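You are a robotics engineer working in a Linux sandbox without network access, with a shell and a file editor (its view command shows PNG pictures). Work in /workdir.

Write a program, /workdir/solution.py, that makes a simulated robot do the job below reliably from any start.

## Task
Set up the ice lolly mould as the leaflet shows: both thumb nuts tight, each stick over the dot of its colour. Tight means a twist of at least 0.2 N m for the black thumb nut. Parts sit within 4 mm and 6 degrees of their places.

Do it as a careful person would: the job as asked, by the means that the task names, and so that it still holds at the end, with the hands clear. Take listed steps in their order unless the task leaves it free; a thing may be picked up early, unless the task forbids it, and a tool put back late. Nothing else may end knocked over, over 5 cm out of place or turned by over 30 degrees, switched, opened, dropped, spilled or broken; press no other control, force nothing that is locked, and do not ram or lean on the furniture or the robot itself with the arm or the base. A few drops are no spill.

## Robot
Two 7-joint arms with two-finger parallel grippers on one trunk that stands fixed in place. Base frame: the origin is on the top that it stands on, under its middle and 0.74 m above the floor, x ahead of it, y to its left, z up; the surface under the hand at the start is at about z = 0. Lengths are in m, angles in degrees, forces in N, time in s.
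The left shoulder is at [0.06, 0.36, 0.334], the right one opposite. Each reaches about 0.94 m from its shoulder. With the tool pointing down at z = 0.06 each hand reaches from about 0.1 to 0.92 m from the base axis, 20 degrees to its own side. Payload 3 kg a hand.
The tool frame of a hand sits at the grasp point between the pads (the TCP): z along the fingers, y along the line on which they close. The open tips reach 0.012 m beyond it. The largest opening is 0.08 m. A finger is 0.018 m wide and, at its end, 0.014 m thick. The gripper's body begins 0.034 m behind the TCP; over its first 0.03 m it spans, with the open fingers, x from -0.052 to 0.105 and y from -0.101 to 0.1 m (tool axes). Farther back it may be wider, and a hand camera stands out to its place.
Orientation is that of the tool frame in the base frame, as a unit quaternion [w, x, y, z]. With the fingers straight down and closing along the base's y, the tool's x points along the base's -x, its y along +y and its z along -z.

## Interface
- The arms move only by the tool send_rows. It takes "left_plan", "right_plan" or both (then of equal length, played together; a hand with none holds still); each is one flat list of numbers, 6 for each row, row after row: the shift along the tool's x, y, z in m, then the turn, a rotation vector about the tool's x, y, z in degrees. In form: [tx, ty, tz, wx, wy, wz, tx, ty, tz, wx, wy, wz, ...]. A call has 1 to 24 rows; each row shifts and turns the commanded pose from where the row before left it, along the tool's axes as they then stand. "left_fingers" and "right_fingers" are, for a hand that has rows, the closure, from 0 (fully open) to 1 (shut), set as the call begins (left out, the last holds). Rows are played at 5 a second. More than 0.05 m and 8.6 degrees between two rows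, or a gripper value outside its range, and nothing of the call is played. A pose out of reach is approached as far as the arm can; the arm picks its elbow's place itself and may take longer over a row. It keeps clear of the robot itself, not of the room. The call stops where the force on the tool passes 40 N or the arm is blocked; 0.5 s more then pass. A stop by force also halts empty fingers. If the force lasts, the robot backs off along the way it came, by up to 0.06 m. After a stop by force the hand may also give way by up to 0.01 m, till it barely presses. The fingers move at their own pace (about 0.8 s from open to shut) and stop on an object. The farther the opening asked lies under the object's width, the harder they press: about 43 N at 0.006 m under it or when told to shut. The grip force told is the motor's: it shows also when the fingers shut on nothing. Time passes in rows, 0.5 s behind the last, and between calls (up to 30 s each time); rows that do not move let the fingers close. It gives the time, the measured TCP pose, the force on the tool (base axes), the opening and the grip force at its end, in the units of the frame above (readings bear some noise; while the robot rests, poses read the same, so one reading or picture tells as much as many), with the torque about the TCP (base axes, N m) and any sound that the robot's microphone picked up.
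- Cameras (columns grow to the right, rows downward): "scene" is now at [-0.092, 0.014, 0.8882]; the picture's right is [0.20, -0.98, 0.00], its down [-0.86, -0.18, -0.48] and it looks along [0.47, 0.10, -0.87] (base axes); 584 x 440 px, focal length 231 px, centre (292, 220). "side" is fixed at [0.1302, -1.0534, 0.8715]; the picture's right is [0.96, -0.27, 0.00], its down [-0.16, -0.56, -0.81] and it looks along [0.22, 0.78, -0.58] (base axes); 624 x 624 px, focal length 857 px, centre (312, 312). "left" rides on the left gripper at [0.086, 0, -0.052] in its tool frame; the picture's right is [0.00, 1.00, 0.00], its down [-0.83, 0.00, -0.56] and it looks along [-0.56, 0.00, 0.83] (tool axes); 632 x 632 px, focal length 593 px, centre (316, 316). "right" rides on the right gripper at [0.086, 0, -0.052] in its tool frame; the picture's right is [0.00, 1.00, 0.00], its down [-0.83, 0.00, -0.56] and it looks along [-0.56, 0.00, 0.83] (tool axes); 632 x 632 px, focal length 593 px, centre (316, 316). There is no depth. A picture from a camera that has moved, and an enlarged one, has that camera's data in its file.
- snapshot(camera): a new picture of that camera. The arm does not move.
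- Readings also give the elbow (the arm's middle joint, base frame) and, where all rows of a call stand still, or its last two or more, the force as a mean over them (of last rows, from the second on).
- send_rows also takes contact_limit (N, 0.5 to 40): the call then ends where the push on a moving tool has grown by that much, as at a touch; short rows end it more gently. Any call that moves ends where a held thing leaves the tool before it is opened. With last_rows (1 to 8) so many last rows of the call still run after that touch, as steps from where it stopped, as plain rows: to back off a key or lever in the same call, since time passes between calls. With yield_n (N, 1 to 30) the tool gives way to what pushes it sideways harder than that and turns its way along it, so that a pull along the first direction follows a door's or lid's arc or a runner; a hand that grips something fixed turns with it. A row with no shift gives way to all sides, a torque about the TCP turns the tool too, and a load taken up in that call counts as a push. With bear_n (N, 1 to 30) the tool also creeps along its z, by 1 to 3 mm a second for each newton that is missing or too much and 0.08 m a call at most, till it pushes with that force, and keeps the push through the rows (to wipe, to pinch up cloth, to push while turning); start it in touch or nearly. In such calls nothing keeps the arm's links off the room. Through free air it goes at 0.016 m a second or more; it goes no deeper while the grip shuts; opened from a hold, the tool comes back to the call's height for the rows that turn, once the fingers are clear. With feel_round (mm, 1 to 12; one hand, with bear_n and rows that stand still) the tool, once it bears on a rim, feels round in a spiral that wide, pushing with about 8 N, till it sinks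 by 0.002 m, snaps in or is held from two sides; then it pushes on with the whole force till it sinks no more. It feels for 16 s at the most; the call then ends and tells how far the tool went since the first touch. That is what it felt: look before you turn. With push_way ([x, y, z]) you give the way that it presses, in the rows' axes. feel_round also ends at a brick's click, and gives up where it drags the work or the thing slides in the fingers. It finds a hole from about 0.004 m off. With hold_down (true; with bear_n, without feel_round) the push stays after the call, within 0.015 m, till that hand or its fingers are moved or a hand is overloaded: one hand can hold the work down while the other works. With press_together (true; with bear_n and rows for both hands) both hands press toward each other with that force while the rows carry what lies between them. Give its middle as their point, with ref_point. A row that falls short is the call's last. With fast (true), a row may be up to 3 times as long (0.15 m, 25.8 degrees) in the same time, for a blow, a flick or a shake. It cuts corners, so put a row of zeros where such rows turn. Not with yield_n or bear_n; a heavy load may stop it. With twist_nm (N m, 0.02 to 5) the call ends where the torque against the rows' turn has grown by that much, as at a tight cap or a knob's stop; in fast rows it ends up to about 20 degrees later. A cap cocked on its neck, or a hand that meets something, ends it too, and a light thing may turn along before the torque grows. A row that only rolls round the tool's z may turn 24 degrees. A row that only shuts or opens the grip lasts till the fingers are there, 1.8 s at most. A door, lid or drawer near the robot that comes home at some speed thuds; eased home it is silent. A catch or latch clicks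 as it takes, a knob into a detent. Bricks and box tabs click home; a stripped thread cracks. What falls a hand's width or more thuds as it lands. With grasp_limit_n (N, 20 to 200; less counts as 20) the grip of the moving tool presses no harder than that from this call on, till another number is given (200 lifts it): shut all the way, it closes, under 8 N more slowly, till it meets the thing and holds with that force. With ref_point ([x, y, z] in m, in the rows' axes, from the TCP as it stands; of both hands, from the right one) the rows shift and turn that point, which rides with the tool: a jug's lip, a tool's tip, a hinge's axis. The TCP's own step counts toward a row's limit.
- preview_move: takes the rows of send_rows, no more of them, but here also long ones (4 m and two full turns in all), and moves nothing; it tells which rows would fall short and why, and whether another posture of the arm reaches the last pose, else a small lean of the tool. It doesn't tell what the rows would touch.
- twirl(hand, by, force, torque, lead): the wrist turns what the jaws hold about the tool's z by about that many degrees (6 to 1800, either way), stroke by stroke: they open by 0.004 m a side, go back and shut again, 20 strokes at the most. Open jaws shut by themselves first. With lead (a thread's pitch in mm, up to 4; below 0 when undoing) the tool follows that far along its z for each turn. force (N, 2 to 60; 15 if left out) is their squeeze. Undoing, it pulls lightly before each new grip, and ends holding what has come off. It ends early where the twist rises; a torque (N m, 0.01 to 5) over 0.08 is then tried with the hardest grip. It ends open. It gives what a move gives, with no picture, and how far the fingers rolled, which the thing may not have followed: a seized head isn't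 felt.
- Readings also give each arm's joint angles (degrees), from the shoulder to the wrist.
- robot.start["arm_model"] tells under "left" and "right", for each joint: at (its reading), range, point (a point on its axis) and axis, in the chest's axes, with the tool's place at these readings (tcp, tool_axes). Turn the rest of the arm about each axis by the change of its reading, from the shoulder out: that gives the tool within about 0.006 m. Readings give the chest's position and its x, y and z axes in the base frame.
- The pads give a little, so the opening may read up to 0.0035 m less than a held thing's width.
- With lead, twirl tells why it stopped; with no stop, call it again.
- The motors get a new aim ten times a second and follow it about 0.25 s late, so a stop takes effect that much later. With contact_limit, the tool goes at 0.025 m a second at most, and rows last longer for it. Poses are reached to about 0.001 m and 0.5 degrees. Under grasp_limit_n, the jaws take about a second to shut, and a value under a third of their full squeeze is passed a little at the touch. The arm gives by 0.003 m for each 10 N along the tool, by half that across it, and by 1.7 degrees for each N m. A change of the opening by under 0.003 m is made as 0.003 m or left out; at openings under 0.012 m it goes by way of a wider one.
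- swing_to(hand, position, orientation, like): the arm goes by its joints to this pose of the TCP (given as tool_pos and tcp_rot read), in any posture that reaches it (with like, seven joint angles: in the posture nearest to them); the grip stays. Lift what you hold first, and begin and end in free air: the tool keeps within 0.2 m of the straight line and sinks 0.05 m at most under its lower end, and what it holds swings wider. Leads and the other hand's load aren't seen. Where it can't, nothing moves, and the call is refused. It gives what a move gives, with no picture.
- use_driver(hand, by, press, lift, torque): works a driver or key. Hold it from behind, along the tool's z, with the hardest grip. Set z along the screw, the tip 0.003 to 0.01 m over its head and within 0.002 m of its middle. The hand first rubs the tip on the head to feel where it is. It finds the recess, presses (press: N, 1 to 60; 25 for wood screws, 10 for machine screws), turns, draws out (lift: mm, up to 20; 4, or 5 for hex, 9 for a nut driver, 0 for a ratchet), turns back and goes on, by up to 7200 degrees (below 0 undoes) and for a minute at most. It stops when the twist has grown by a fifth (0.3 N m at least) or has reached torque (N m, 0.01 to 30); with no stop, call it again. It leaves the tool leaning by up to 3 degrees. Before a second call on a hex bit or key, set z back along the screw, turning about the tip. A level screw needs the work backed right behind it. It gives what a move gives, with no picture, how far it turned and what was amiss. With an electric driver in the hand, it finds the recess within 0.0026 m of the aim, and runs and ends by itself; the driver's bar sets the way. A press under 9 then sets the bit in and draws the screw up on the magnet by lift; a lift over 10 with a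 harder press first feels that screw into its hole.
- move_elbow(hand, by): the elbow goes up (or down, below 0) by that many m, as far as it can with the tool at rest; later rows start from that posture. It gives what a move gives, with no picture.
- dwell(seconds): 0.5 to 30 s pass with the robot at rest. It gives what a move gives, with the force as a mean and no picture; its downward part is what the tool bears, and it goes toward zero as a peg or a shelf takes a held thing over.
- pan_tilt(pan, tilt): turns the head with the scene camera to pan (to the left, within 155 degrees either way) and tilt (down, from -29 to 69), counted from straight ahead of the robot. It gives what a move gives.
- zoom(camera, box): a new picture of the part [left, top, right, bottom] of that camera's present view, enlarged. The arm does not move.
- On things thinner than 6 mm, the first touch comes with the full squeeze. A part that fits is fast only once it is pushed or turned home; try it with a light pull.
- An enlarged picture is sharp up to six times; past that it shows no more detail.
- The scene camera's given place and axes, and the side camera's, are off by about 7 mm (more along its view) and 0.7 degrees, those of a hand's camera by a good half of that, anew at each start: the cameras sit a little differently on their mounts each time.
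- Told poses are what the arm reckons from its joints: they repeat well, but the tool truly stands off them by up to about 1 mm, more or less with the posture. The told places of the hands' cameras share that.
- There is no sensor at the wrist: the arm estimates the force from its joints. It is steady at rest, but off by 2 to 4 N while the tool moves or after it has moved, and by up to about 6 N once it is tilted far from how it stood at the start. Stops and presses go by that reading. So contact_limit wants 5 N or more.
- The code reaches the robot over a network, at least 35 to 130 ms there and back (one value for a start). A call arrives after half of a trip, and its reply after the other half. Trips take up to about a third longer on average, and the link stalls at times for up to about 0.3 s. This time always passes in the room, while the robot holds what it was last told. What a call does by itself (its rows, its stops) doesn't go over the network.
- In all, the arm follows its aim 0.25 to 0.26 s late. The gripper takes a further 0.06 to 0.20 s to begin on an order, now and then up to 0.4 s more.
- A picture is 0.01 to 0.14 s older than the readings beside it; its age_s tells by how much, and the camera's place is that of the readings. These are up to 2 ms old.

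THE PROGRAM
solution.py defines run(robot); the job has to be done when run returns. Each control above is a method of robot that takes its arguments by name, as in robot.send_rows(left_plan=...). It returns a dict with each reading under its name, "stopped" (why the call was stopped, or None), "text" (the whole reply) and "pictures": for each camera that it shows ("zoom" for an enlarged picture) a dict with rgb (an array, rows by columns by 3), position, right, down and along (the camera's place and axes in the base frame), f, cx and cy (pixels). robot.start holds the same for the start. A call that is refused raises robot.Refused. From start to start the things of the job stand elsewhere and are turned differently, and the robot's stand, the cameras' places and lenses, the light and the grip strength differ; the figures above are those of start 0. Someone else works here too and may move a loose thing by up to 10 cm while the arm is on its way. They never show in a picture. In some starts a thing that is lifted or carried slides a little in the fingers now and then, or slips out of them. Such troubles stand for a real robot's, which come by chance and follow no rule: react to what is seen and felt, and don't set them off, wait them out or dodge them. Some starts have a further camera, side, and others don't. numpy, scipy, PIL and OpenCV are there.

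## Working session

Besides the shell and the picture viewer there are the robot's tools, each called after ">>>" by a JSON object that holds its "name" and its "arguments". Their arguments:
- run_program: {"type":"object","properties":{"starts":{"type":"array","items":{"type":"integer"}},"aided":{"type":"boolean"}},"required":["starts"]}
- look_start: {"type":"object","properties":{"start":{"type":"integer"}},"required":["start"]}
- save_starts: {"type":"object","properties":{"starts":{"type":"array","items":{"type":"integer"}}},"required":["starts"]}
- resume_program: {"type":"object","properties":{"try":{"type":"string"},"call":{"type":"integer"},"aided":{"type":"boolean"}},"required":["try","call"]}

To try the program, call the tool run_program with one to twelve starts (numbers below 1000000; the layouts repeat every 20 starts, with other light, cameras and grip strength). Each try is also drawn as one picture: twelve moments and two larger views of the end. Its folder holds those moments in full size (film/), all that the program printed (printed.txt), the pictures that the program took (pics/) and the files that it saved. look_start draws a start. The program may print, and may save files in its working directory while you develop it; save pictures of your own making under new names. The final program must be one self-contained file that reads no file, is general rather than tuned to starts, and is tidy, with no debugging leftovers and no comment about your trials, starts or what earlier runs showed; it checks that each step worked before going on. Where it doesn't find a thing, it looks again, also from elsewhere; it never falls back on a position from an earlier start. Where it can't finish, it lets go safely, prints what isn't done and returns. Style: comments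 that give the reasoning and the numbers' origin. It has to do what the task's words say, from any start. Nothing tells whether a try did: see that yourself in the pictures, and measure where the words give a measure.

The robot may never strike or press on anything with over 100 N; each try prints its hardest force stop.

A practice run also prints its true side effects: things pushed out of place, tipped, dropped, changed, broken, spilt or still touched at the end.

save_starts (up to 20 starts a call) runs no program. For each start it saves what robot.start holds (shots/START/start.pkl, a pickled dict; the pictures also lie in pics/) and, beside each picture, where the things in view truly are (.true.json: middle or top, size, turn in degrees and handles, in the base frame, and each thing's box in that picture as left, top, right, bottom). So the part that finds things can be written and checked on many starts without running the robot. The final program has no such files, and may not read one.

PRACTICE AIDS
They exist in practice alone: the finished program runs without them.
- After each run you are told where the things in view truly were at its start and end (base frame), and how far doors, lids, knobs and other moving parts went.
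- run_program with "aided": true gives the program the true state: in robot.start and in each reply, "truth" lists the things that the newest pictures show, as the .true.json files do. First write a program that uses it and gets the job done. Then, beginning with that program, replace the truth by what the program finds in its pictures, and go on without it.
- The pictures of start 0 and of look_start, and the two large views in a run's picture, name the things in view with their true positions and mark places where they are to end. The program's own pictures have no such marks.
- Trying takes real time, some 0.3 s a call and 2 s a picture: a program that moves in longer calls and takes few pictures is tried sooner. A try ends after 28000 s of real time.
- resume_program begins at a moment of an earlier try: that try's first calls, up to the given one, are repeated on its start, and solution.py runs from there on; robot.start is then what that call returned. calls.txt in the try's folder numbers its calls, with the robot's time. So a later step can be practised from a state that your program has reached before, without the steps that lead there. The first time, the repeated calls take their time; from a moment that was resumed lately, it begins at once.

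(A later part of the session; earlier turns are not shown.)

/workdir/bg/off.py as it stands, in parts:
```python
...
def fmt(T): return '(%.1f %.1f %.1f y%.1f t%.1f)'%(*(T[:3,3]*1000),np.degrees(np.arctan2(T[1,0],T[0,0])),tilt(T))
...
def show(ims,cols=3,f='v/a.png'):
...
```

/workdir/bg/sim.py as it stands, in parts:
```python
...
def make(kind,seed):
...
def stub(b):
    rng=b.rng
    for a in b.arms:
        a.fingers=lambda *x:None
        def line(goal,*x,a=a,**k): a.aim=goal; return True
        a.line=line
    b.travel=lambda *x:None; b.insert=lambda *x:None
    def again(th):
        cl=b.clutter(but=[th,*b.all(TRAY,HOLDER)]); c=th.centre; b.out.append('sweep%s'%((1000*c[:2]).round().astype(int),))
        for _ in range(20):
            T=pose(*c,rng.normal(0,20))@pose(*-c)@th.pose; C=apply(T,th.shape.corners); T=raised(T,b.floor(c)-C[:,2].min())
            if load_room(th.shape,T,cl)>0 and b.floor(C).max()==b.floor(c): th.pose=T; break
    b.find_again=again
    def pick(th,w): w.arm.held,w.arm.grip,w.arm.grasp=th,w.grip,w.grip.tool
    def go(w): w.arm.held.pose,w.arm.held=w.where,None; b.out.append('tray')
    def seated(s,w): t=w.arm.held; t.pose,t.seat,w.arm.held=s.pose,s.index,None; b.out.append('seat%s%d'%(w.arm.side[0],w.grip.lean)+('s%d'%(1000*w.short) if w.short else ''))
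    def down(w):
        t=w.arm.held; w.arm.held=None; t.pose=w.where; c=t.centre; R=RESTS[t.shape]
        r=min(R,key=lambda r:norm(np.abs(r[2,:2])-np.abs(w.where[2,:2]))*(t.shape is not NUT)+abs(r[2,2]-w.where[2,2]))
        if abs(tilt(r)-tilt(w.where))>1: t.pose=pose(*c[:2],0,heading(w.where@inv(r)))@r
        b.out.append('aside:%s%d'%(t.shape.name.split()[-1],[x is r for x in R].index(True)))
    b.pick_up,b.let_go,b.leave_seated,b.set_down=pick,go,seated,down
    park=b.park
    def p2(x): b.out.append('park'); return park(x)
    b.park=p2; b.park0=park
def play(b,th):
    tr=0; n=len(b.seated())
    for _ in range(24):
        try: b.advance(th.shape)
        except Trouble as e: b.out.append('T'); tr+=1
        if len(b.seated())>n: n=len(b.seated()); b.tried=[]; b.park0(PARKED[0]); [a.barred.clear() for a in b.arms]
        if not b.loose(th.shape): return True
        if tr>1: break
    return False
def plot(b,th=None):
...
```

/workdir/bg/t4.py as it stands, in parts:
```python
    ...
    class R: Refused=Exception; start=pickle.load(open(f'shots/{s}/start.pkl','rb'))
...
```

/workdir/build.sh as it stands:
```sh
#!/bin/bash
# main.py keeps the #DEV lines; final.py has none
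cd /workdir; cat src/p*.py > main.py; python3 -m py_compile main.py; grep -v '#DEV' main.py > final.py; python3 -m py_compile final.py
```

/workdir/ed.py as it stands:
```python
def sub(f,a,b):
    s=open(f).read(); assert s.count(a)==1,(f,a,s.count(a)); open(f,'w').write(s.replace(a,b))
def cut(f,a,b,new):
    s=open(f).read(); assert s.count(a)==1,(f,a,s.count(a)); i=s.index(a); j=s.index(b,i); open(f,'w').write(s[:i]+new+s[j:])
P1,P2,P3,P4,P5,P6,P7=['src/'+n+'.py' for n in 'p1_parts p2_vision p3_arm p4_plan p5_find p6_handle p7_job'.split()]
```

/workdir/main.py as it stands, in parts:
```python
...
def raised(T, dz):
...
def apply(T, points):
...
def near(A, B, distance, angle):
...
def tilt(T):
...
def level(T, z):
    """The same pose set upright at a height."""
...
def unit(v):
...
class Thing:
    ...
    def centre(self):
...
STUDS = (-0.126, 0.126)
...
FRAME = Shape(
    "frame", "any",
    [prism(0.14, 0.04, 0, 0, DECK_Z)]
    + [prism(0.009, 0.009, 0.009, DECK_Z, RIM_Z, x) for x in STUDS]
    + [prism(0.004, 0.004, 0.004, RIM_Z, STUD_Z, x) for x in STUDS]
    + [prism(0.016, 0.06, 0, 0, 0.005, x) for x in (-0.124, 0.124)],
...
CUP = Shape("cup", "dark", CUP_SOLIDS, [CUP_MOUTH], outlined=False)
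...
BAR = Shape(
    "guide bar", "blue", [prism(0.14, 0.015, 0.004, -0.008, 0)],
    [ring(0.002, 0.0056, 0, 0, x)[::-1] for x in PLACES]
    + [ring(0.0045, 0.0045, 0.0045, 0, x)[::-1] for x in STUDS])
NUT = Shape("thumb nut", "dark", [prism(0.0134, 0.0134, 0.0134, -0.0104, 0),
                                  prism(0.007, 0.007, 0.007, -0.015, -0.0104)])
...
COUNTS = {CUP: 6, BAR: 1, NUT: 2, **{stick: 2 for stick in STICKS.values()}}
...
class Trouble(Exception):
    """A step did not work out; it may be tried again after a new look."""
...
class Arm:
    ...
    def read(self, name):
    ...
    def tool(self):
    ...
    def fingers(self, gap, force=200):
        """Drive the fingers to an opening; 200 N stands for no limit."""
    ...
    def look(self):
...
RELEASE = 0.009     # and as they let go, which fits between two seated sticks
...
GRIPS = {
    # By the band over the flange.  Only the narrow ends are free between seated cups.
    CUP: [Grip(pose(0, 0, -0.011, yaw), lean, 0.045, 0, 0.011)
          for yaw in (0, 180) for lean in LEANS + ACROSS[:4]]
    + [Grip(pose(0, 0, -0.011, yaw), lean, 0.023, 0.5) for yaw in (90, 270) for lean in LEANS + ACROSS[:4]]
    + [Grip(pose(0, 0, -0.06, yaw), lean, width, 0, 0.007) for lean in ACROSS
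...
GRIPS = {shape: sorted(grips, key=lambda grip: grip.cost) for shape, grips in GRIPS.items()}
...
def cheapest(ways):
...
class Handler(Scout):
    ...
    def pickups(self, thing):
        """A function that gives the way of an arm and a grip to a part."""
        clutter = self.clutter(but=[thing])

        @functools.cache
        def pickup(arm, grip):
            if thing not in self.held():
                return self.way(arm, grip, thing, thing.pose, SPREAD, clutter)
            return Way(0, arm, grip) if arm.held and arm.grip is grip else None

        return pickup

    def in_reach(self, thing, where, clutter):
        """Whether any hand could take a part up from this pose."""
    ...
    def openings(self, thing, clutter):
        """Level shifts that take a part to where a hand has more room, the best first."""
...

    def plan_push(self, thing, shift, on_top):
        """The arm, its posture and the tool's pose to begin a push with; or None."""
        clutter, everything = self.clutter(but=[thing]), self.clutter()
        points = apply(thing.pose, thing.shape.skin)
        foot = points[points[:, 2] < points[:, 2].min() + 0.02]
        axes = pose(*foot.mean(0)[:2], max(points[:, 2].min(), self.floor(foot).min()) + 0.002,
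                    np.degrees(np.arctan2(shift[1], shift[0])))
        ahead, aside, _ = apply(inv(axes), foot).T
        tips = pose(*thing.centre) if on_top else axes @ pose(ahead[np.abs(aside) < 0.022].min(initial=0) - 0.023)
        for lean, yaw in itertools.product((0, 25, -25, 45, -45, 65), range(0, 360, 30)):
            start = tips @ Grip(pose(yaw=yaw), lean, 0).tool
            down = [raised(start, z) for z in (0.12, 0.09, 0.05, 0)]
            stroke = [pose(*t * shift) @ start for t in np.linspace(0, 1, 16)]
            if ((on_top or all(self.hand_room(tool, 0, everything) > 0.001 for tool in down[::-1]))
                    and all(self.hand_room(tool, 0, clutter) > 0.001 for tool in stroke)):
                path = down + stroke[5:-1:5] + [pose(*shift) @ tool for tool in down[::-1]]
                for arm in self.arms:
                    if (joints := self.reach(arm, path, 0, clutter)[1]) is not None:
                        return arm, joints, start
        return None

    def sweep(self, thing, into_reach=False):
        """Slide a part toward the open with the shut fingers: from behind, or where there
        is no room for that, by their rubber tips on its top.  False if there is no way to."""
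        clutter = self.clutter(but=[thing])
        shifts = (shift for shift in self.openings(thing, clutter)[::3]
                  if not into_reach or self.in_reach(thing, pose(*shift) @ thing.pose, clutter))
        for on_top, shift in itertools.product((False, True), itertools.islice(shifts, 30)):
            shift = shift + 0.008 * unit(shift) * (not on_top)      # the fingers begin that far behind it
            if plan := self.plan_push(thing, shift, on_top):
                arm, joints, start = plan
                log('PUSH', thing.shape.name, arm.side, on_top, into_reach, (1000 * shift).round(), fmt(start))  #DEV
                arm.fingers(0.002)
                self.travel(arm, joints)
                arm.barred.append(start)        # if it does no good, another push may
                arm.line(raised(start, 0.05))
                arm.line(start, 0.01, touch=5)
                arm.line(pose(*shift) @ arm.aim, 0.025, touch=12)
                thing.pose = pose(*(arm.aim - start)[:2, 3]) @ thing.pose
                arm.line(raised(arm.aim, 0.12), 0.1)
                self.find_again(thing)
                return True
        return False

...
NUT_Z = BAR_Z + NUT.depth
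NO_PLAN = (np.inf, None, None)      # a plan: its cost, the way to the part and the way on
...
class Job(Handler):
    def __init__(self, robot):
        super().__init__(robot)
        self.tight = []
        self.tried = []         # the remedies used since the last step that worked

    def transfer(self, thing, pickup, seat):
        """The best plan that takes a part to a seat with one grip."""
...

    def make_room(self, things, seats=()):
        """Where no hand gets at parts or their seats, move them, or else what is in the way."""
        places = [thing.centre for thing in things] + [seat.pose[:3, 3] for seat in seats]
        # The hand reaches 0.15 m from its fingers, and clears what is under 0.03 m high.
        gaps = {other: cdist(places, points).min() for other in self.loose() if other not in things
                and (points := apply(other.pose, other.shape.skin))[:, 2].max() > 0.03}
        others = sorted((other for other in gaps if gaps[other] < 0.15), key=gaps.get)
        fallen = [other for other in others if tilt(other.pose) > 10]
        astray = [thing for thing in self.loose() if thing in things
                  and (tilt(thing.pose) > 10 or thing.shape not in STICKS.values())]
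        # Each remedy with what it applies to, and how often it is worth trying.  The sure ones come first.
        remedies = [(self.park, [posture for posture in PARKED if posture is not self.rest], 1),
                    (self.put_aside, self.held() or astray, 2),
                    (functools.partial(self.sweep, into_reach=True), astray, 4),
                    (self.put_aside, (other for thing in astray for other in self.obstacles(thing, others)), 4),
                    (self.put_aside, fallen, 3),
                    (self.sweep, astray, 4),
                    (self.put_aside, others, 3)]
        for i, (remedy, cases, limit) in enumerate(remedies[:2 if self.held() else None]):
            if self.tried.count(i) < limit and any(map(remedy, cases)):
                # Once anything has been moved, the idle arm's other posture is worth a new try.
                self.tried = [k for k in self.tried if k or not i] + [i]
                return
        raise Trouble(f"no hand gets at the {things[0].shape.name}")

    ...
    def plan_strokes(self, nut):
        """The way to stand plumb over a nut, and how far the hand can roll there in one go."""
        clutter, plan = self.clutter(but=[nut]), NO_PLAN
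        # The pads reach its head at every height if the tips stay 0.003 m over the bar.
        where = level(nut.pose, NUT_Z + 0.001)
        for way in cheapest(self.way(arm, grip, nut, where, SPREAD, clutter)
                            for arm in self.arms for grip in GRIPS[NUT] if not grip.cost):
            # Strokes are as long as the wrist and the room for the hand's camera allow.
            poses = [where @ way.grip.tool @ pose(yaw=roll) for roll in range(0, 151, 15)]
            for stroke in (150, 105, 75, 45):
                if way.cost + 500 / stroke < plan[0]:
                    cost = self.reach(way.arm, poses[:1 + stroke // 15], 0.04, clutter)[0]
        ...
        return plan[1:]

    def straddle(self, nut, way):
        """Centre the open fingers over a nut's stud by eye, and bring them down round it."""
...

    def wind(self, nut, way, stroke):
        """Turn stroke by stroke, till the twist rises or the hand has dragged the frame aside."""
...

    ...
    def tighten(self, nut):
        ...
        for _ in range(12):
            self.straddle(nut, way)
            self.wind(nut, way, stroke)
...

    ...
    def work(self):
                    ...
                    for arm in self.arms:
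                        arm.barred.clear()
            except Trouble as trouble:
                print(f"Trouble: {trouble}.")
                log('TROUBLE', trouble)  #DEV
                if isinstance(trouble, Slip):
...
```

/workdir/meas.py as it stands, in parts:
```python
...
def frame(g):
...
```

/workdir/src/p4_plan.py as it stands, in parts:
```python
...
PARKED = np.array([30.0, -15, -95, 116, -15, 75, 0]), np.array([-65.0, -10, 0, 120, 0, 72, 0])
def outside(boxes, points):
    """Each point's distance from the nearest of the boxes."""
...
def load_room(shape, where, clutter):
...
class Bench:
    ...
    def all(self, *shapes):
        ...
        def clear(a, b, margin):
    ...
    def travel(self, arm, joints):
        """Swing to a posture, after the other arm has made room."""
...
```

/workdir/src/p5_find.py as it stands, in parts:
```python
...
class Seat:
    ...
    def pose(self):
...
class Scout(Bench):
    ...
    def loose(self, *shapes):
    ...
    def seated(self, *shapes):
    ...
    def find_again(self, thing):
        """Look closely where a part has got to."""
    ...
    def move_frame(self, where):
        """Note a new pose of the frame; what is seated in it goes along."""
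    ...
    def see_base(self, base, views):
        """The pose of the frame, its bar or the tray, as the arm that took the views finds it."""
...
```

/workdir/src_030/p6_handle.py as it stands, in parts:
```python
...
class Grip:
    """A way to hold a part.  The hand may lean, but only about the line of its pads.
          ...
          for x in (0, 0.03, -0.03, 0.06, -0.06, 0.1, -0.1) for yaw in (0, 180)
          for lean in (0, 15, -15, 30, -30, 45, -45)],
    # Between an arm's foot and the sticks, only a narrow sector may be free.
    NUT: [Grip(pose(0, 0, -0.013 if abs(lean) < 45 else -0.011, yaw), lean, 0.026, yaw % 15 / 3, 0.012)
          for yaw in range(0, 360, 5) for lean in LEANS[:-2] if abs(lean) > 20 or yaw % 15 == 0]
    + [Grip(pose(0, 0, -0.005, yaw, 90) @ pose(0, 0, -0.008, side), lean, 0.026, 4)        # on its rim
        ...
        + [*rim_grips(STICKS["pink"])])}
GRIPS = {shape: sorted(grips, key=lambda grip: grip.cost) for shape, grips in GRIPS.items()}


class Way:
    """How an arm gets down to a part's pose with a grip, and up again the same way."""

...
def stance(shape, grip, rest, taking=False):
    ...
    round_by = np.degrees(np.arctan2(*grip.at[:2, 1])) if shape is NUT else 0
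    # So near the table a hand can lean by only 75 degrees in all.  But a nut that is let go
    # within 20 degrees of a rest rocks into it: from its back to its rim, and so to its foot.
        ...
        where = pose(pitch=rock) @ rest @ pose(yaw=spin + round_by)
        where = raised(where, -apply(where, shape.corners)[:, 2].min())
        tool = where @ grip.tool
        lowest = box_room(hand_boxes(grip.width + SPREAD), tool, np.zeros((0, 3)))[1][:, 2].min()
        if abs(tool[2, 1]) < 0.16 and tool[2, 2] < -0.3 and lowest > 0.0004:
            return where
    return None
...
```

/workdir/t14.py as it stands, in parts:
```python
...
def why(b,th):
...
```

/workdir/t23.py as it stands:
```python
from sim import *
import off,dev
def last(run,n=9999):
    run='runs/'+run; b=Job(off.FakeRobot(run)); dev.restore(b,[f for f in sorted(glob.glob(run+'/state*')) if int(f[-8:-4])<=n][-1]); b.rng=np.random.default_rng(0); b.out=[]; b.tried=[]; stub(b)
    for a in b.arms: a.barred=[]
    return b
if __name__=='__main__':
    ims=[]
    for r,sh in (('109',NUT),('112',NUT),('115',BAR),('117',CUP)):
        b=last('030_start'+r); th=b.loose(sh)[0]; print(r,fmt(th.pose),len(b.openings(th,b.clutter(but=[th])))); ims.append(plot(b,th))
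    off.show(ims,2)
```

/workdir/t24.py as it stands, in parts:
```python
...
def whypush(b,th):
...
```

View /workdir/v/a.png

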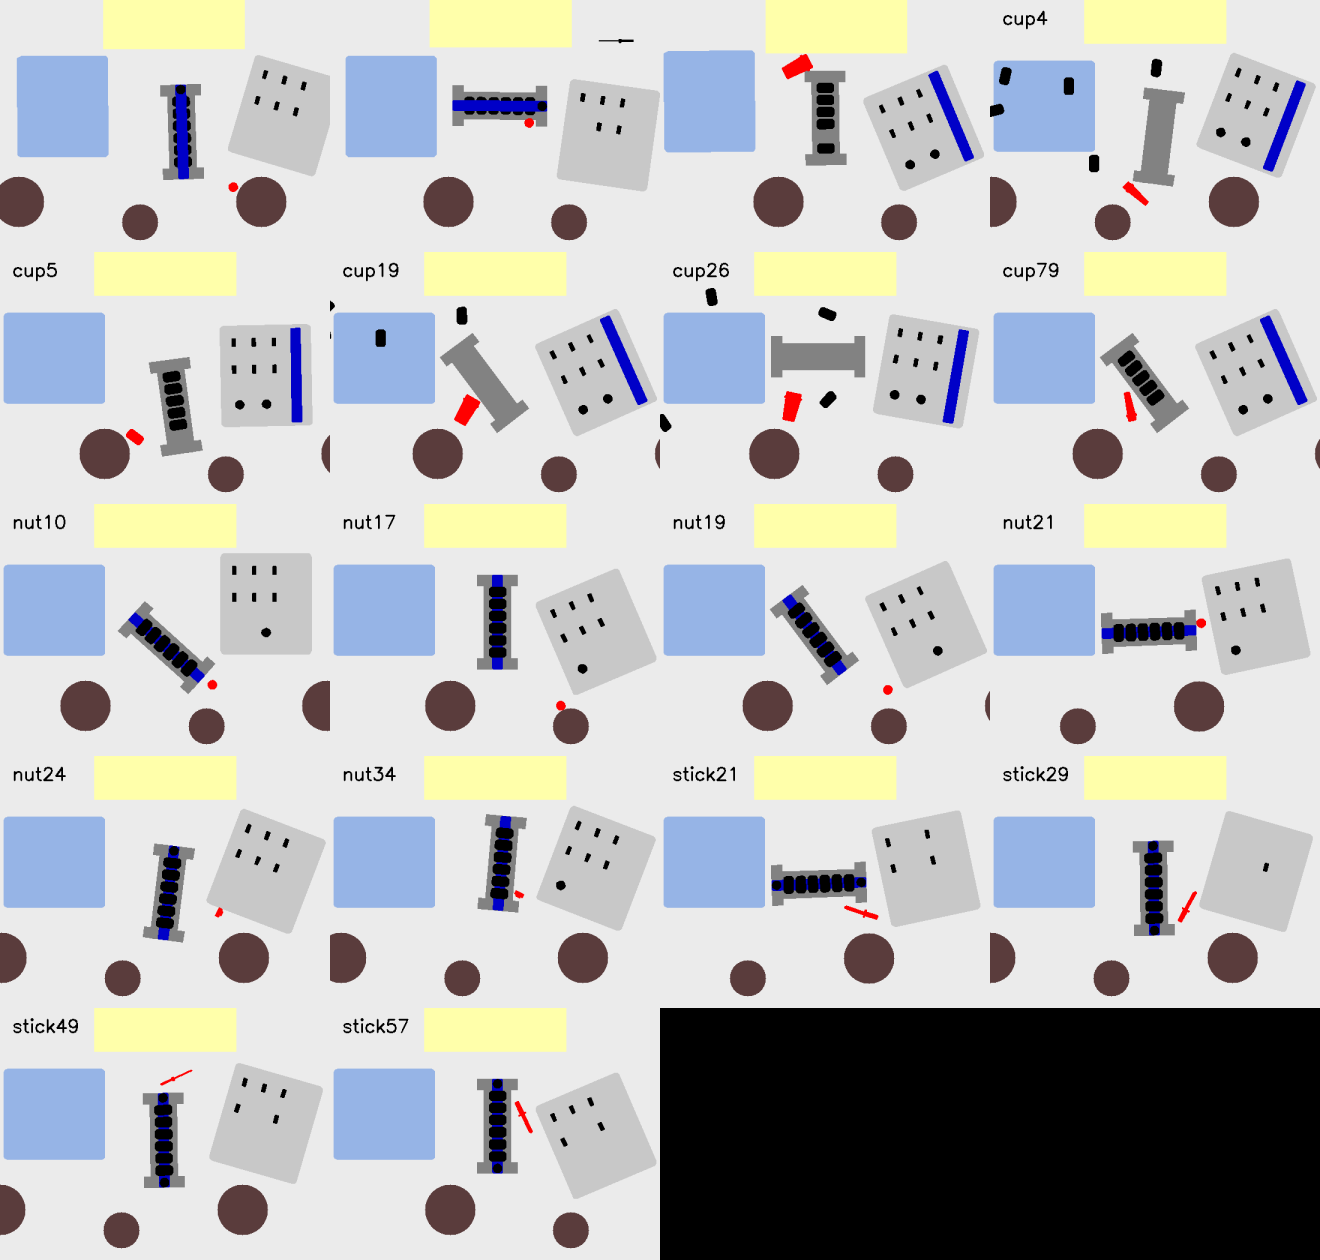

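```bash
cd /workdir && cat > e2.py <<'E'
from ed import *
sub(P7,"""        self.tried = []         # the remedies used since the last step that worked
""","""        self.tried = []         # the remedies used since the last step that worked
        self.pulls = []         # each stud by which the frame was drawn aside, and its pose before that
""")
sub(P7,"""    def make_room(self, things, seats=()):""",'''    def on_stud(self, stud):
        """The pose for a nut grip that meets the head at every height: the tips stay 0.003 m over the bar."""
        return self.frame.pose @ pose(STUDS[stud], 0, NUT_Z + 0.001)

    def straddle(self, stud, way):
        """Centre the open fingers over a stud by eye, and bring them down round it."""
        self.see_base(self.frame, [way.arm.look()])
        start = self.on_stud(stud) @ way.grip.tool
        way.arm.line(raised(start, 0.02))
        if not way.arm.line(start, 0.02, touch=8):
            raise Trouble("the fingers met something on the way to the stud")

    @contextlib.contextmanager
    def frame_at(self, where):
        """Plan as if the frame stood elsewhere."""
        old = self.frame.pose
        self.move_frame(where)
        yield
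        self.move_frame(old)

    def pull(self, stud, goal):
        """Draw the frame to a pose by a stud, or by the nut on it.  False if there is no way to."""
        def ways(holds):
            clutter, knob = self.clutter(but=self.seated(NUT)), Thing(NUT, self.on_stud(stud))
            return cheapest(self.way(arm, grip, knob, knob.pose, RELEASE, clutter) for arm, grip in holds)

        if not load_room(FRAME, goal, self.clutter(but=[self.frame, *self.all(*COUNTS)])):
            return False
        with self.frame_at(goal):
            ends = {(way.arm, way.grip): way for way in ways(
                (arm, grip) for arm in self.arms for grip in GRIPS[NUT] if grip.cost < 1.5 and not tilt(grip.at))}
        starts = ways(ends)
        if not starts:
            return False
        way = min(starts, key=lambda way: way.cost + ends[way.arm, way.grip].cost)
        arm = way.arm
        log('PULL', stud, arm.side, way.grip.lean, fmt(way.grip.at), fmt(self.frame.pose), fmt(goal))  #DEV
        arm.fingers(way.grip.width + RELEASE)
        self.travel(arm, way.joints)
        self.straddle(stud, way)
        arm.fingers(0)
        hold = inv(self.frame.pose) @ arm.aim
        arm.line(goal @ hold, 0.02, touch=20)
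        self.move_frame(level(arm.aim @ inv(hold), 0))
        arm.fingers(way.grip.width + RELEASE)
        arm.line(raised(arm.aim, 0.03), 0.05)
        arm.line(ends[arm, way.grip].top)
        self.see_base(self.frame, [arm.look()])
        return True

    def shift_frame(self, thing, into_reach=False):
        """Draw the frame a little away from a part that lies beside it.  False if there is no way to."""
        def gap(where):     # from the frame's middle line; beyond 0.15 m it is no longer in the hand's way
            return min(0.15, outside(FRAME.box[None] * (1, 0, 1), apply(inv(where), [thing.centre]))[0])

        old = self.frame.pose
        home = self.pulls[0][1] if self.pulls else old
        around = self.clutter(but=[thing, self.frame, *self.seated()])
        # A pull along the frame shifts it, and one across turns it round the other stud.
        moves = [(stud, old @ move) for (stud, x), size in itertools.product(enumerate(STUDS), (1, -1, 0.6, -0.6))
                 for move in (pose(0.04 * size), pose(-x, yaw=16 * size) @ pose(x))]
        for stud, goal in sorted(moves, key=lambda move: -gap(move[1])):
            # It is put back later, but stays within the task's 5 cm and 30 degrees all the same.
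            if gap(goal) > gap(old) + 0.01 and near(goal, home, 0.045, 25) and load_room(FRAME, goal, around) > 0.004:
                with self.frame_at(goal):
                    helps = not into_reach or self.in_reach(thing, thing.pose, self.clutter(but=[thing]))
                if helps and self.pull(stud, goal):
                    self.pulls.append((stud, old))
                    self.find_again(thing)
                    return True
        return False

    def make_room(self, things, seats=()):''')
cut(P7,"    def straddle(self, nut, way):","    def wind(","")
s=open(P7).read().replace("self.straddle(nut, way)","self.straddle(nut.seat, way)"); open(P7,'w').write(s)
sub(P7,"""        clutter, plan = self.clutter(but=[nut]), NO_PLAN
        # The pads reach its head at every height if the tips stay 0.003 m over the bar.
        where = level(nut.pose, NUT_Z + 0.001)
""","""        clutter, where, plan = self.clutter(but=[nut]), self.on_stud(nut.seat), NO_PLAN
""")
sub(P7,"""astray, 4),
                    (self.put_aside, (other""","""astray, 4),
                    (functools.partial(self.shift_frame, into_reach=True), astray, 2),
                    (self.put_aside, (other""")
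sub(P7,"""                    (self.sweep, astray, 4),
""","""                    (self.shift_frame, astray, 2),
                    (self.sweep, astray, 4),
""")
sub(P7,"""                        arm.barred.clear()
""","""                        arm.barred.clear()
                    while self.pulls:
                        self.pull(*self.pulls.pop())
""")
sub('sim.py',"    park=b.park\n","""    b.see_base=lambda base,v:base.pose
    for a in b.arms: a.look=lambda:None
    pull=b.pull
    def pl(*x):
        r=pull(*x); r and b.out.append('pull%d'%x[0]); return r
    b.pull=pl
    park=b.park
""")
sub('sim.py',"[a.barred.clear() for a in b.arms]\n","[a.barred.clear() for a in b.arms]; [b.pull(*b.pulls.pop()) or b.out.append('NOBACK') for _ in list(b.pulls)]\n")
E
python3 e2.py && ./build.sh; sed -n 266,275p src/p5_find.py; export OMP_NUM_THREADS=1; (timeout 500 python3 sim.py cup = 4 5 19 26 79; timeout 200 python3 sim.py stick = 21 29 49 57) > a.txt 2>&1 & timeout 500 python3 sim.py nut = 10 17 19 21 24 34 > b.txt 2>&1; cat > t27.py <<'E'
from t23 import *
for r,sh in (('112',NUT),('117',CUP)):
    b=last('030_start'+r); th=b.loose(sh)[0]; t=time.time(); print(r,play(b,th),b.out,time.time()-t)
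E
timeout 200 python3 t27.py; wait; cat a.txt b.txt
```

```text
            for seat in self.seats(thing.shape):
                if is_at(thing.shape, thing.pose, seat.pose, 0.008 * (thing.shape is NUT)):
                    thing.pose, thing.seat = seat.pose, seat.index

    def lose(self, thing):
        """Strike a part off what is known; it will be searched for."""
        self.things.remove(thing)
        self.lost.append(thing)
        self.searched = {}

112 True ['park', 'pull0', 'sweep[296 119]', 'seatr0', 'pull0'] 22.858972787857056
117 True ['park', 'pull1', 'sweep[462 304]', 'aside:cup1', 'aside:cup0', 'seatr0', 'pull1'] 23.418144702911377
cup 4 OK   r2 [ 84 -70] seatl0 seatl0 seatl0 seatr0 seatr10 park pull0 sweep[ 84 -70] aside:cup2 aside:cup0 seatl40 pull0 25s
cup 5 FAIL r3 [111 270] park pull1 sweep[111 270] park aside:nut0 park T T 95s
cup 19 FAIL r1 [190 275] seatr0 seatl-20 seatl25 seatl30 seatl40 park pull1 sweep[190 275] park aside:stick1 park aside:stick1 park T T 93s
cup 26 FAIL r1 [201 310] seatr0 seatr0 seatl0 seatl0 seatl10 park T T 51s
cup 79 OK   r2 [202 265] park pull1 sweep[202 265] park aside:cup2 aside:cup0 seatr0 pull1 18s
stick 21 FAIL r0 [ 196 -337] park pull1 sweep[ 196 -337] park T T 33s
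stick 29 OK   r0 [ 213 -227] seatr25 park pull1 sweep[ 213 -227] aside:stick0 tray seatr20 pull1 19s
stick 49 OK   r1 [ 455 -163] seatr10 park pull0 sweep[ 455 -163] aside:stick1 seatr-50 pull0 21s
stick 57 OK   r0 [336 141] seatr0 park pull1 sweep[336 141] aside:stick0 seatl-45 pull1 14s
nut 10 OK   r2 [123 -17] seatl0 park pull1 sweep[123 -17] aside:nut1 seatr-40 pull1 26s
nut 17 FAIL r2 [61 31] seatr0 park T T 3s
nut 19 FAIL r2 [108   3] seatl10 park T T 35s
nut 21 OK   r2 [ 307 -367] seatr25 park pull1 sweep[ 307 -367] park aside:stick0 aside:nut2 aside:nut1 seatl-50 pull1 20s
nut 24 FAIL r1 [ 195 -288] park T T 24s
nut 34 OK   r1 [ 248 -169] seatl0 park pull1 sweep[ 248 -169] park sweep[ 144 -141] aside:nut1 seatl-40 pull1 49s
```

```bash
cd /workdir && export OMP_NUM_THREADS=1; cat > t28.py <<'E'
from t24 import *
S=[('109',)+(lambda b:(b,b.loose(NUT)[0]))(last('030_start109'))]+[(k+str(s),)+make(k,s) for k,s in (('nut',17),('nut',19),('nut',24),('cup',5),('cup',19),('cup',26),('stick',21))]
for n,b,th in S:
    for t in b.loose(th.shape):
        if t is not th and th.shape is CUP: b.things.remove(t)
    print(n,len(b.openings(th,b.clutter(but=[th]))))
    for p in PARKED: b.park0(p); print('  ',whypush(b,th))
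E
python3 t28.py
```

```text
109 103
   {'l:own': 37, 'r:own': 37, 'hit': 35}
   {'l:own': 37, 'r:own': 37, 'hit': 35}
nut17 0
   {'l:own': 42, 'r:own': 42, 'hit': 30}
   {'l:own': 42, 'r:own': 42, 'hit': 30}
nut19 75
   {'l:own': 36, 'r:own': 36, 'hit': 36}
   {'l:own': 36, 'r:own': 36, 'hit': 36}
nut24 61
   {'l:own': 11, 'r:own': 11, 'hit': 56, 'l:ownabove': 1, 'r:path': 2, 'l:OK': 4, 'r:ik': 2, 'r:OK': 1}
   {'l:own': 11, 'r:own': 11, 'hit': 56, 'l:ownabove': 4, 'r:path': 2, 'r:ik': 2, 'l:OK': 1, 'r:OK': 1}
cup5 92
   {'l:own': 45, 'r:own': 45, 'hit': 27}
   {'l:own': 45, 'r:own': 45, 'hit': 27}
cup19 47
   {'hit': 66, 'l:own': 6, 'r:own': 6}
   {'hit': 66, 'l:own': 6, 'r:own': 6}
cup26 114
   {'l:own': 31, 'r:own': 31, 'hit': 40, 'l:ik': 1, 'r:OK': 1}
   {'l:own': 31, 'r:own': 31, 'hit': 40, 'l:ik': 1, 'r:ownabove': 1}
stick21 56
   {'hit': 64, 'l:own': 8, 'r:own': 8}
   {'hit': 64, 'l:own': 8, 'r:own': 8}
```

```bash
cd /workdir && export OMP_NUM_THREADS=1; cat > e2.py <<'E'
from ed import *
sub(P6,'''    def plan_push(self, thing, shift, on_top):
        """The arm, its posture and the tool's pose to begin a push with; or None."""
        clutter, everything = self.clutter(but=[thing]), self.clutter()
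''','''    def plan_push(self, thing, shift, spot):
        """The arm, its posture and the tool's pose to begin a push with, from behind or on a spot; or None."""
        clutter, everything, on_top = self.clutter(but=[thing]), self.clutter(), spot is not None
''')
sub(P6,"tips = pose(*thing.centre) if","tips = pose(*spot) if")
cut(P6,"""        clutter = self.clutter(but=[thing])
        shifts = (shift""","""                arm, joints, start = plan""","""        shape, clutter, after = thing.shape, self.clutter(but=[thing]), thing.pose
        length = max(np.diag(np.ptp(shape.box, axis=0)), key=norm)
        spots = [None, *apply(thing.pose, shape.middle + np.outer((0, 0.3, -0.3), length))]
        shifts = self.openings(thing, clutter)[::3]
        if shape is BAR and tilt(thing.pose) > 45:      # on its edge: drawn across by its top, it falls flat
            spots, after = spots[1:], level(thing.pose, thing.centre[2] - 0.007)
            shifts = [shift for shift in shifts if abs(unit(shift) @ thing.pose[:3, 0]) < 0.5]
        shifts = (shift for shift in shifts if not into_reach or self.in_reach(thing, pose(*shift) @ after, clutter))
        for spot, shift in itertools.product(spots, itertools.islice(shifts, 30)):
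            shift = shift + 0.008 * unit(shift) * (spot is None)        # the fingers begin that far behind it
            if plan := self.plan_push(thing, shift, spot):
""")
sub(P6,"arm.side, on_top, into_reach","arm.side, spot is not None, into_reach")
E
python3 e2.py && ./build.sh; cat > t27.py <<'E'
from t23 import *
import glob
print(sorted(f[-8:-4] for f in glob.glob('runs/030_start115/state*')))
for n in (290,420):
    b=last('030_start115',n); th=b.loose(BAR)[0]; print(fmt(th.pose), [(1000*s[:2]).round().tolist() for s in b.openings(th,b.clutter(but=[th]))][:12]); ims=[plot(b,th)] if n==290 else ims+[plot(b,th)]
    t=time.time(); print(play(b,th),b.out,time.time()-t)
off.show(ims,2)
E
timeout 400 python3 t27.py & (timeout 400 python3 sim.py cup = 19 26;  python3 sim.py stick = 21; python3 sim.py nut = 24); wait
```

```text
['0055', '0086', '0115', '0141', '0172', '0201', '0229', '0297', '0343', '0378', '0399', '0441', '0491', '0513', '0551', '0566', '0590', '0606', '0632', '0664', '0686', '0708', '0730']
(293.2 -609.6 37.9 y161.3 t0.0) [[-69.0, -40.0], [-57.0, -57.0], [-40.0, -69.0], [-21.0, -77.0], [-0.0, -80.0], [-87.0, -23.0], [-78.0, -45.0], [-64.0, -64.0], [-45.0, -78.0], [-23.0, -87.0], [-0.0, -90.0], [23.0, -87.0]]
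True ['seatr0'] 0.20785307884216309
(348.4 -456.6 35.0 y6.0 t90.0) [[-130.0, 0.0], [-120.0, 0.0], [35.0, 20.0], [-140.0, 0.0], [-110.0, 0.0], [-100.0, 0.0], [39.0, 10.0], [48.0, 13.0], [-90.0, 0.0], [135.0, 36.0], [-80.0, 0.0], [58.0, 16.0]]
False ['park', 'pull0', 'sweep[ 348 -453]', 'park', 'aside:stick1', 'park', 'aside:nut0', 'park', 'sweep[ 348 -413]', 'park', 'sweep[ 348 -453]', 'park', 'sweep[ 348 -413]', 'park', 'sweep[ 373 -369]', 'park', 'aside:stick0', 'park', 'T', 'T'] 20.10969614982605
cup 19 FAIL r1 [190 275] seatr0 seatl-20 seatl25 seatl30 seatl40 park pull1 sweep[190 275] park aside:stick1 park aside:stick1 park T T 132s
cup 26 FAIL r1 [201 310] seatr0 seatr0 seatl0 seatl0 seatl10 park T T 76s
stick 21 FAIL r0 [ 196 -337] park pull1 sweep[ 196 -337] park T T 46s
nut 24 FAIL r1 [ 195 -288] park T T 43s
```

View /workdir/v/a.png

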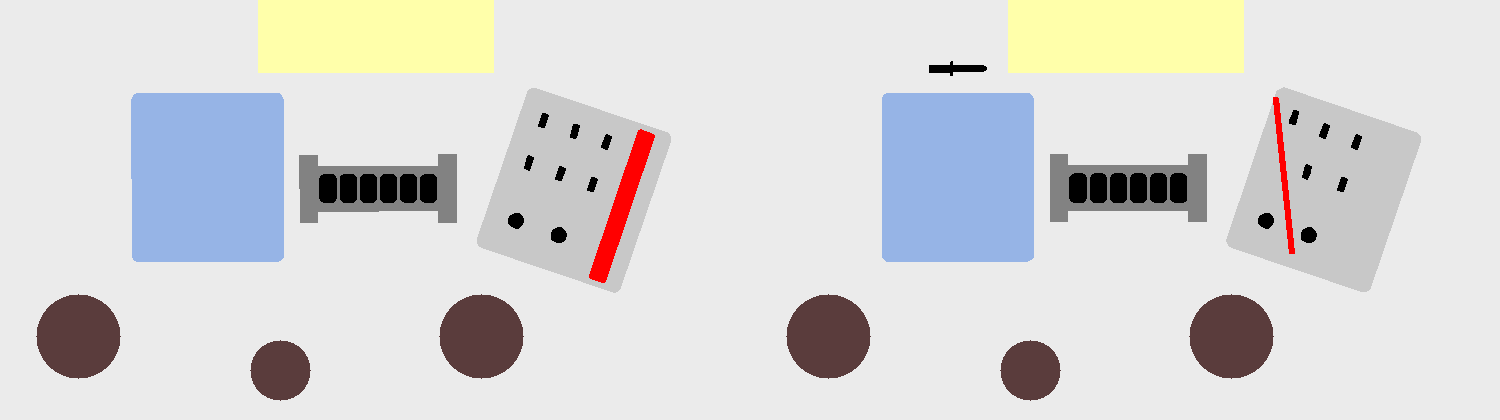

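```bash
cd /workdir && export OMP_NUM_THREADS=1; cp src_030/p6_handle.py src/p6_handle.py; cat > e2.py <<'E'
from ed import *
sub(P6,"""          for lean in (0, 15, -15, 30, -30, 45, -45)],
""","""          for lean in (0, 15, -15, 30, -30, 45, -45)]
    + [Grip(pose(x, 0, -0.004, roll=roll) @ pose(0, 0, 0.001, yaw), lean, 0.008, abs(x) / 0.03)    # on its edge
       for x in (0, 0.04, -0.04) for roll in (90, -90) for yaw in (0, 180) for lean in (0, 25, -25, 45, -45)],
""")
sub(P6,"""for shape, grips in GRIPS.items()}
""","""for shape, grips in GRIPS.items()}
# So near the table a hand can lean by only 75 degrees in all, and by 30 sideways.  But let go
# this far from a rest, a part rocks into it: a nut from its back to its rim, and so to its foot.
ROCKS = {NUT: [pose(pitch=angle) for angle in (15, -15, 20, -20)], BAR: [pose(roll=62), pose(roll=-62)]}
""")
cut(P6,"    # So near the table a hand can lean by only 75 degrees in all.  But","        where = raised(where, -apply(where, shape.corners)[:, 2].min())\n        tool","""    for rock, spin in itertools.product([pose()] + ROCKS.get(shape, []) * (not taking), (0, 180)):
        where = rock @ rest @ pose(yaw=spin + round_by)
""")
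sub(P6,"if abs(tool[2, 1]) < 0.16 and","if (abs(tool[2, 1]) < 0.16 or shape is BAR) and")
E
python3 e2.py && ./build.sh; cat > t27.py <<'E'
from t23 import *
for n in (300,420):
    b=last('030_start115',n); th=b.loose(BAR)[0]; print(fmt(th.pose))
    t=time.time(); print(play(b,th),b.out,time.time()-t)
E
timeout 400 python3 t27.py & timeout 400 python3 sim.py bar 0 24; wait
```

```text
bar 0 FAIL r0 [ 282 -360] park aside:nut0 park aside:stick0 park T T 42s
bar 1 FAIL r0 [ 236 -600] park aside:nut0 park aside:nut0 park aside:stick0 park T T 50s
bar 2 OK   r0 [214  34] seatr0 0s
bar 3 OK   r0 [ 201 -163] park aside:nut0 park aside:nut0 park aside:stick0 park sweep[ 153 -211] seatl0 62s
bar 4 FAIL r0 [ 227 -324] park aside:nut0 park aside:nut0 park aside:stick1 park T T 67s
(345.1 -457.7 35.0 y6.0 t90.0)
False ['park', 'aside:bar1', 'aside:bar1', 'aside:bar1', 'aside:bar1', 'aside:bar1', 'aside:bar1', 'aside:bar1', 'aside:bar1', 'aside:bar1', 'aside:bar1', 'aside:bar1', 'aside:bar1', 'aside:bar1', 'aside:bar1', 'aside:bar1', 'aside:bar1', 'aside:bar1', 'aside:bar1', 'aside:bar1', 'aside:bar1', 'aside:bar1', 'aside:bar1', 'aside:bar1'] 124.03603100776672
(348.4 -456.6 35.0 y6.0 t90.0)
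False ['aside:bar1', 'aside:bar1', 'aside:bar1', 'aside:bar1', 'aside:bar1', 'aside:bar1', 'aside:bar1', 'aside:bar1', 'aside:bar1', 'aside:bar1', 'aside:bar1', 'aside:bar1', 'aside:bar1', 'aside:bar1', 'aside:bar1', 'aside:bar1', 'aside:bar1', 'aside:bar1', 'aside:bar1', 'aside:bar1', 'aside:bar1', 'aside:bar1', 'aside:bar1', 'aside:bar1'] 118.66533327102661
bar 5 FAIL r1 [153 -31] park aside:nut0 park aside:bar1 aside:bar1 aside:bar1 aside:bar1 aside:bar1 aside:bar1 aside:bar1 aside:bar1 aside:bar1 aside:bar1 aside:bar1 aside:bar1 aside:bar1 aside:bar1 aside:bar1 aside:bar1 aside:bar1 aside:bar1 aside:bar1 aside:bar1 aside:bar1 106s
bar 6 OK   r0 [189 -49] park aside:nut0 park aside:nut0 park aside:stick1 park sweep[237  -1] seatr0 63s
bar 7 OK   r0 [ 249 -501] seatr30 0s
bar 8 OK   r0 [ 116 -139] seatl0 1s
bar 9 OK   r0 [ 241 -629] seatr15 0s
bar 10 OK   r0 [263 -29] seatr30 0s
bar 11 OK   r0 [ 396 -223] seatl0 0s
```

```bash
cd /workdir && ./tr 030 2>/dev/null | grep -v "slipped out" | cut -c1-200 | grep -v "no hand gets" | head -70
```

```text
== runs/030_start107
1 #228 [PLAN cup right 0.7 0.7 10 0 5] the cup is not where it was
1 #554 [PUSH cup left True True [55. 95.  0.]] no loose cup was found
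8 #939 [] no loose thumb nut was found
1 #1338 [] CRASH Traceback (most recent call last):
== runs/030_start109
== runs/030_start111
1 #287 [PLAN cup right 4.5 1.7 -25 0 5] the right arm fell short: None
1 #324 [PLAN cup right 5.0 2.2 -20 0 1] the right arm fell short: None
1 #386 [DETOUR cup right 12.0 12.6 0 True] the fingers met something on the way to the cup
1 #425 [DETOUR cup right 12.0 12.0 0 True] the fingers met something on the way to the cup
1 #672 [PLAN thumb nut left 4.1 0.0 0 0 0] the thumb nut has slid in the fingers
== runs/030_start112
== runs/030_start113
1 #308 [DETOUR cup right 13.2 13.0 0 True] the fingers met something on the way to the cup
1 #348 [DETOUR cup left 13.2 14.8 0 True] the fingers met something on the way to the cup
1 #384 [DETOUR cup right 17.3 14.0 0 True] the fingers met something on the way to the cup
1 #423 [DETOUR cup left 14.6 16.2 0 True] the fingers met something on the way to the cup
1 #1104 [PLAN green stick right 7.0 16.7 -50 0.035 1] the right arm fell short: None
== runs/030_start114
1 #323 [PLAN guide bar right 3.8 1.4 0 0 0] the right arm has no clear way
1 #390 [PLAN guide bar right 3.7 1.4 0 0 0] EASE left (60.0 0.0 -6.8 y0.0 t0.0)
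1 #655 [PLAN thumb nut left 2.8 2.7 -40 0 1] the thumb nut is not where it was
== runs/030_start115
1 #304 [DETOUR yellow stick left 5.1 4.5 -45 False] the yellow stick is not where it was
1 #420 [PUSH guide bar left True False [39. 10.  0.]] the left arm has no clear way
1 #461 [PUSH guide bar right True False [39. 10.  0.]] the right arm has no clear way
1 #523 [PUSH guide bar left True False [116.  31.   0.]] the left arm fell short: stopped in row 10 (left hand): the arm was blocked (forearm on something outside)
== runs/030_start116
1 #302 [DETOUR cup left 12.0 13.7 0 True] the cup is not where it was
1 #408 [PUSH cup left True True [-97.  26.   0.]] no loose cup was found
1 #477 [PUSH cup left True True [-90.   0.   0.]] no loose cup was found
1 #1141 [PLAN yellow stick left 4.5 7.1 -45 0 4] the yellow stick is not where it was
1 #1211 [PLAN yellow stick left 5.6 7.3 -45 0 4] the yellow stick has turned in the fingers
== runs/030_start117
== runs/030_start118
1 #939 [PLAN yellow stick left 1.1 0.1 0 0 5] the yellow stick is not where it was
== runs/030_start43
== runs/030_start83
```

```bash
cd /workdir && export OMP_NUM_THREADS=1; cat > e2.py <<'E'
from ed import *
sub('sim.py',"        if abs(tilt(r)-tilt(w.where))>1:","        if t.shape is BAR and abs(tilt(w.where)-90)>20: r=R[0]\n        if abs(tilt(r)-tilt(w.where))>1:")
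E
python3 e2.py; cat > t26.py <<'E'
from t24 import *
ims=[]
for s in (0,1,3,4,5,6):
    b,th=make('bar',s); im=plot(b,th); cv2.putText(im,str(s),(120,40),0,1,(0,0,0),2); ims.append(im); print(s,why(b,th),len(b.openings(th,b.clutter(but=[th]))),whypush(b,th))
ims=[cv2.resize(i,None,fx=.55,fy=.55,interpolation=cv2.INTER_AREA) for i in ims]
cv2.imwrite('v/a.png',np.vstack([np.hstack(ims[i:i+3]) for i in (0,3)])[...,::-1])
E
python3 t26.py
```

```text
0 {} 230 {'hit': 72}
1 {} 264 {'hit': 72}
3 {'hit cup*,frame': 6, 'hit cup*,frame,stick': 1, 'hit cup*,frame,nut,stick': 1, 'hit frame,stick': 1} 245 {'hit': 72}
4 {'hit frame,tray': 1, 'hit cup*,frame,tray': 2, 'hit frame,nut,tray': 1} 214 {'hit': 72}
5 {'l:own': 6, 'r:own': 6, 'hit nut': 1} 0 {'hit': 72}
6 {} 226 {'hit': 72}
```

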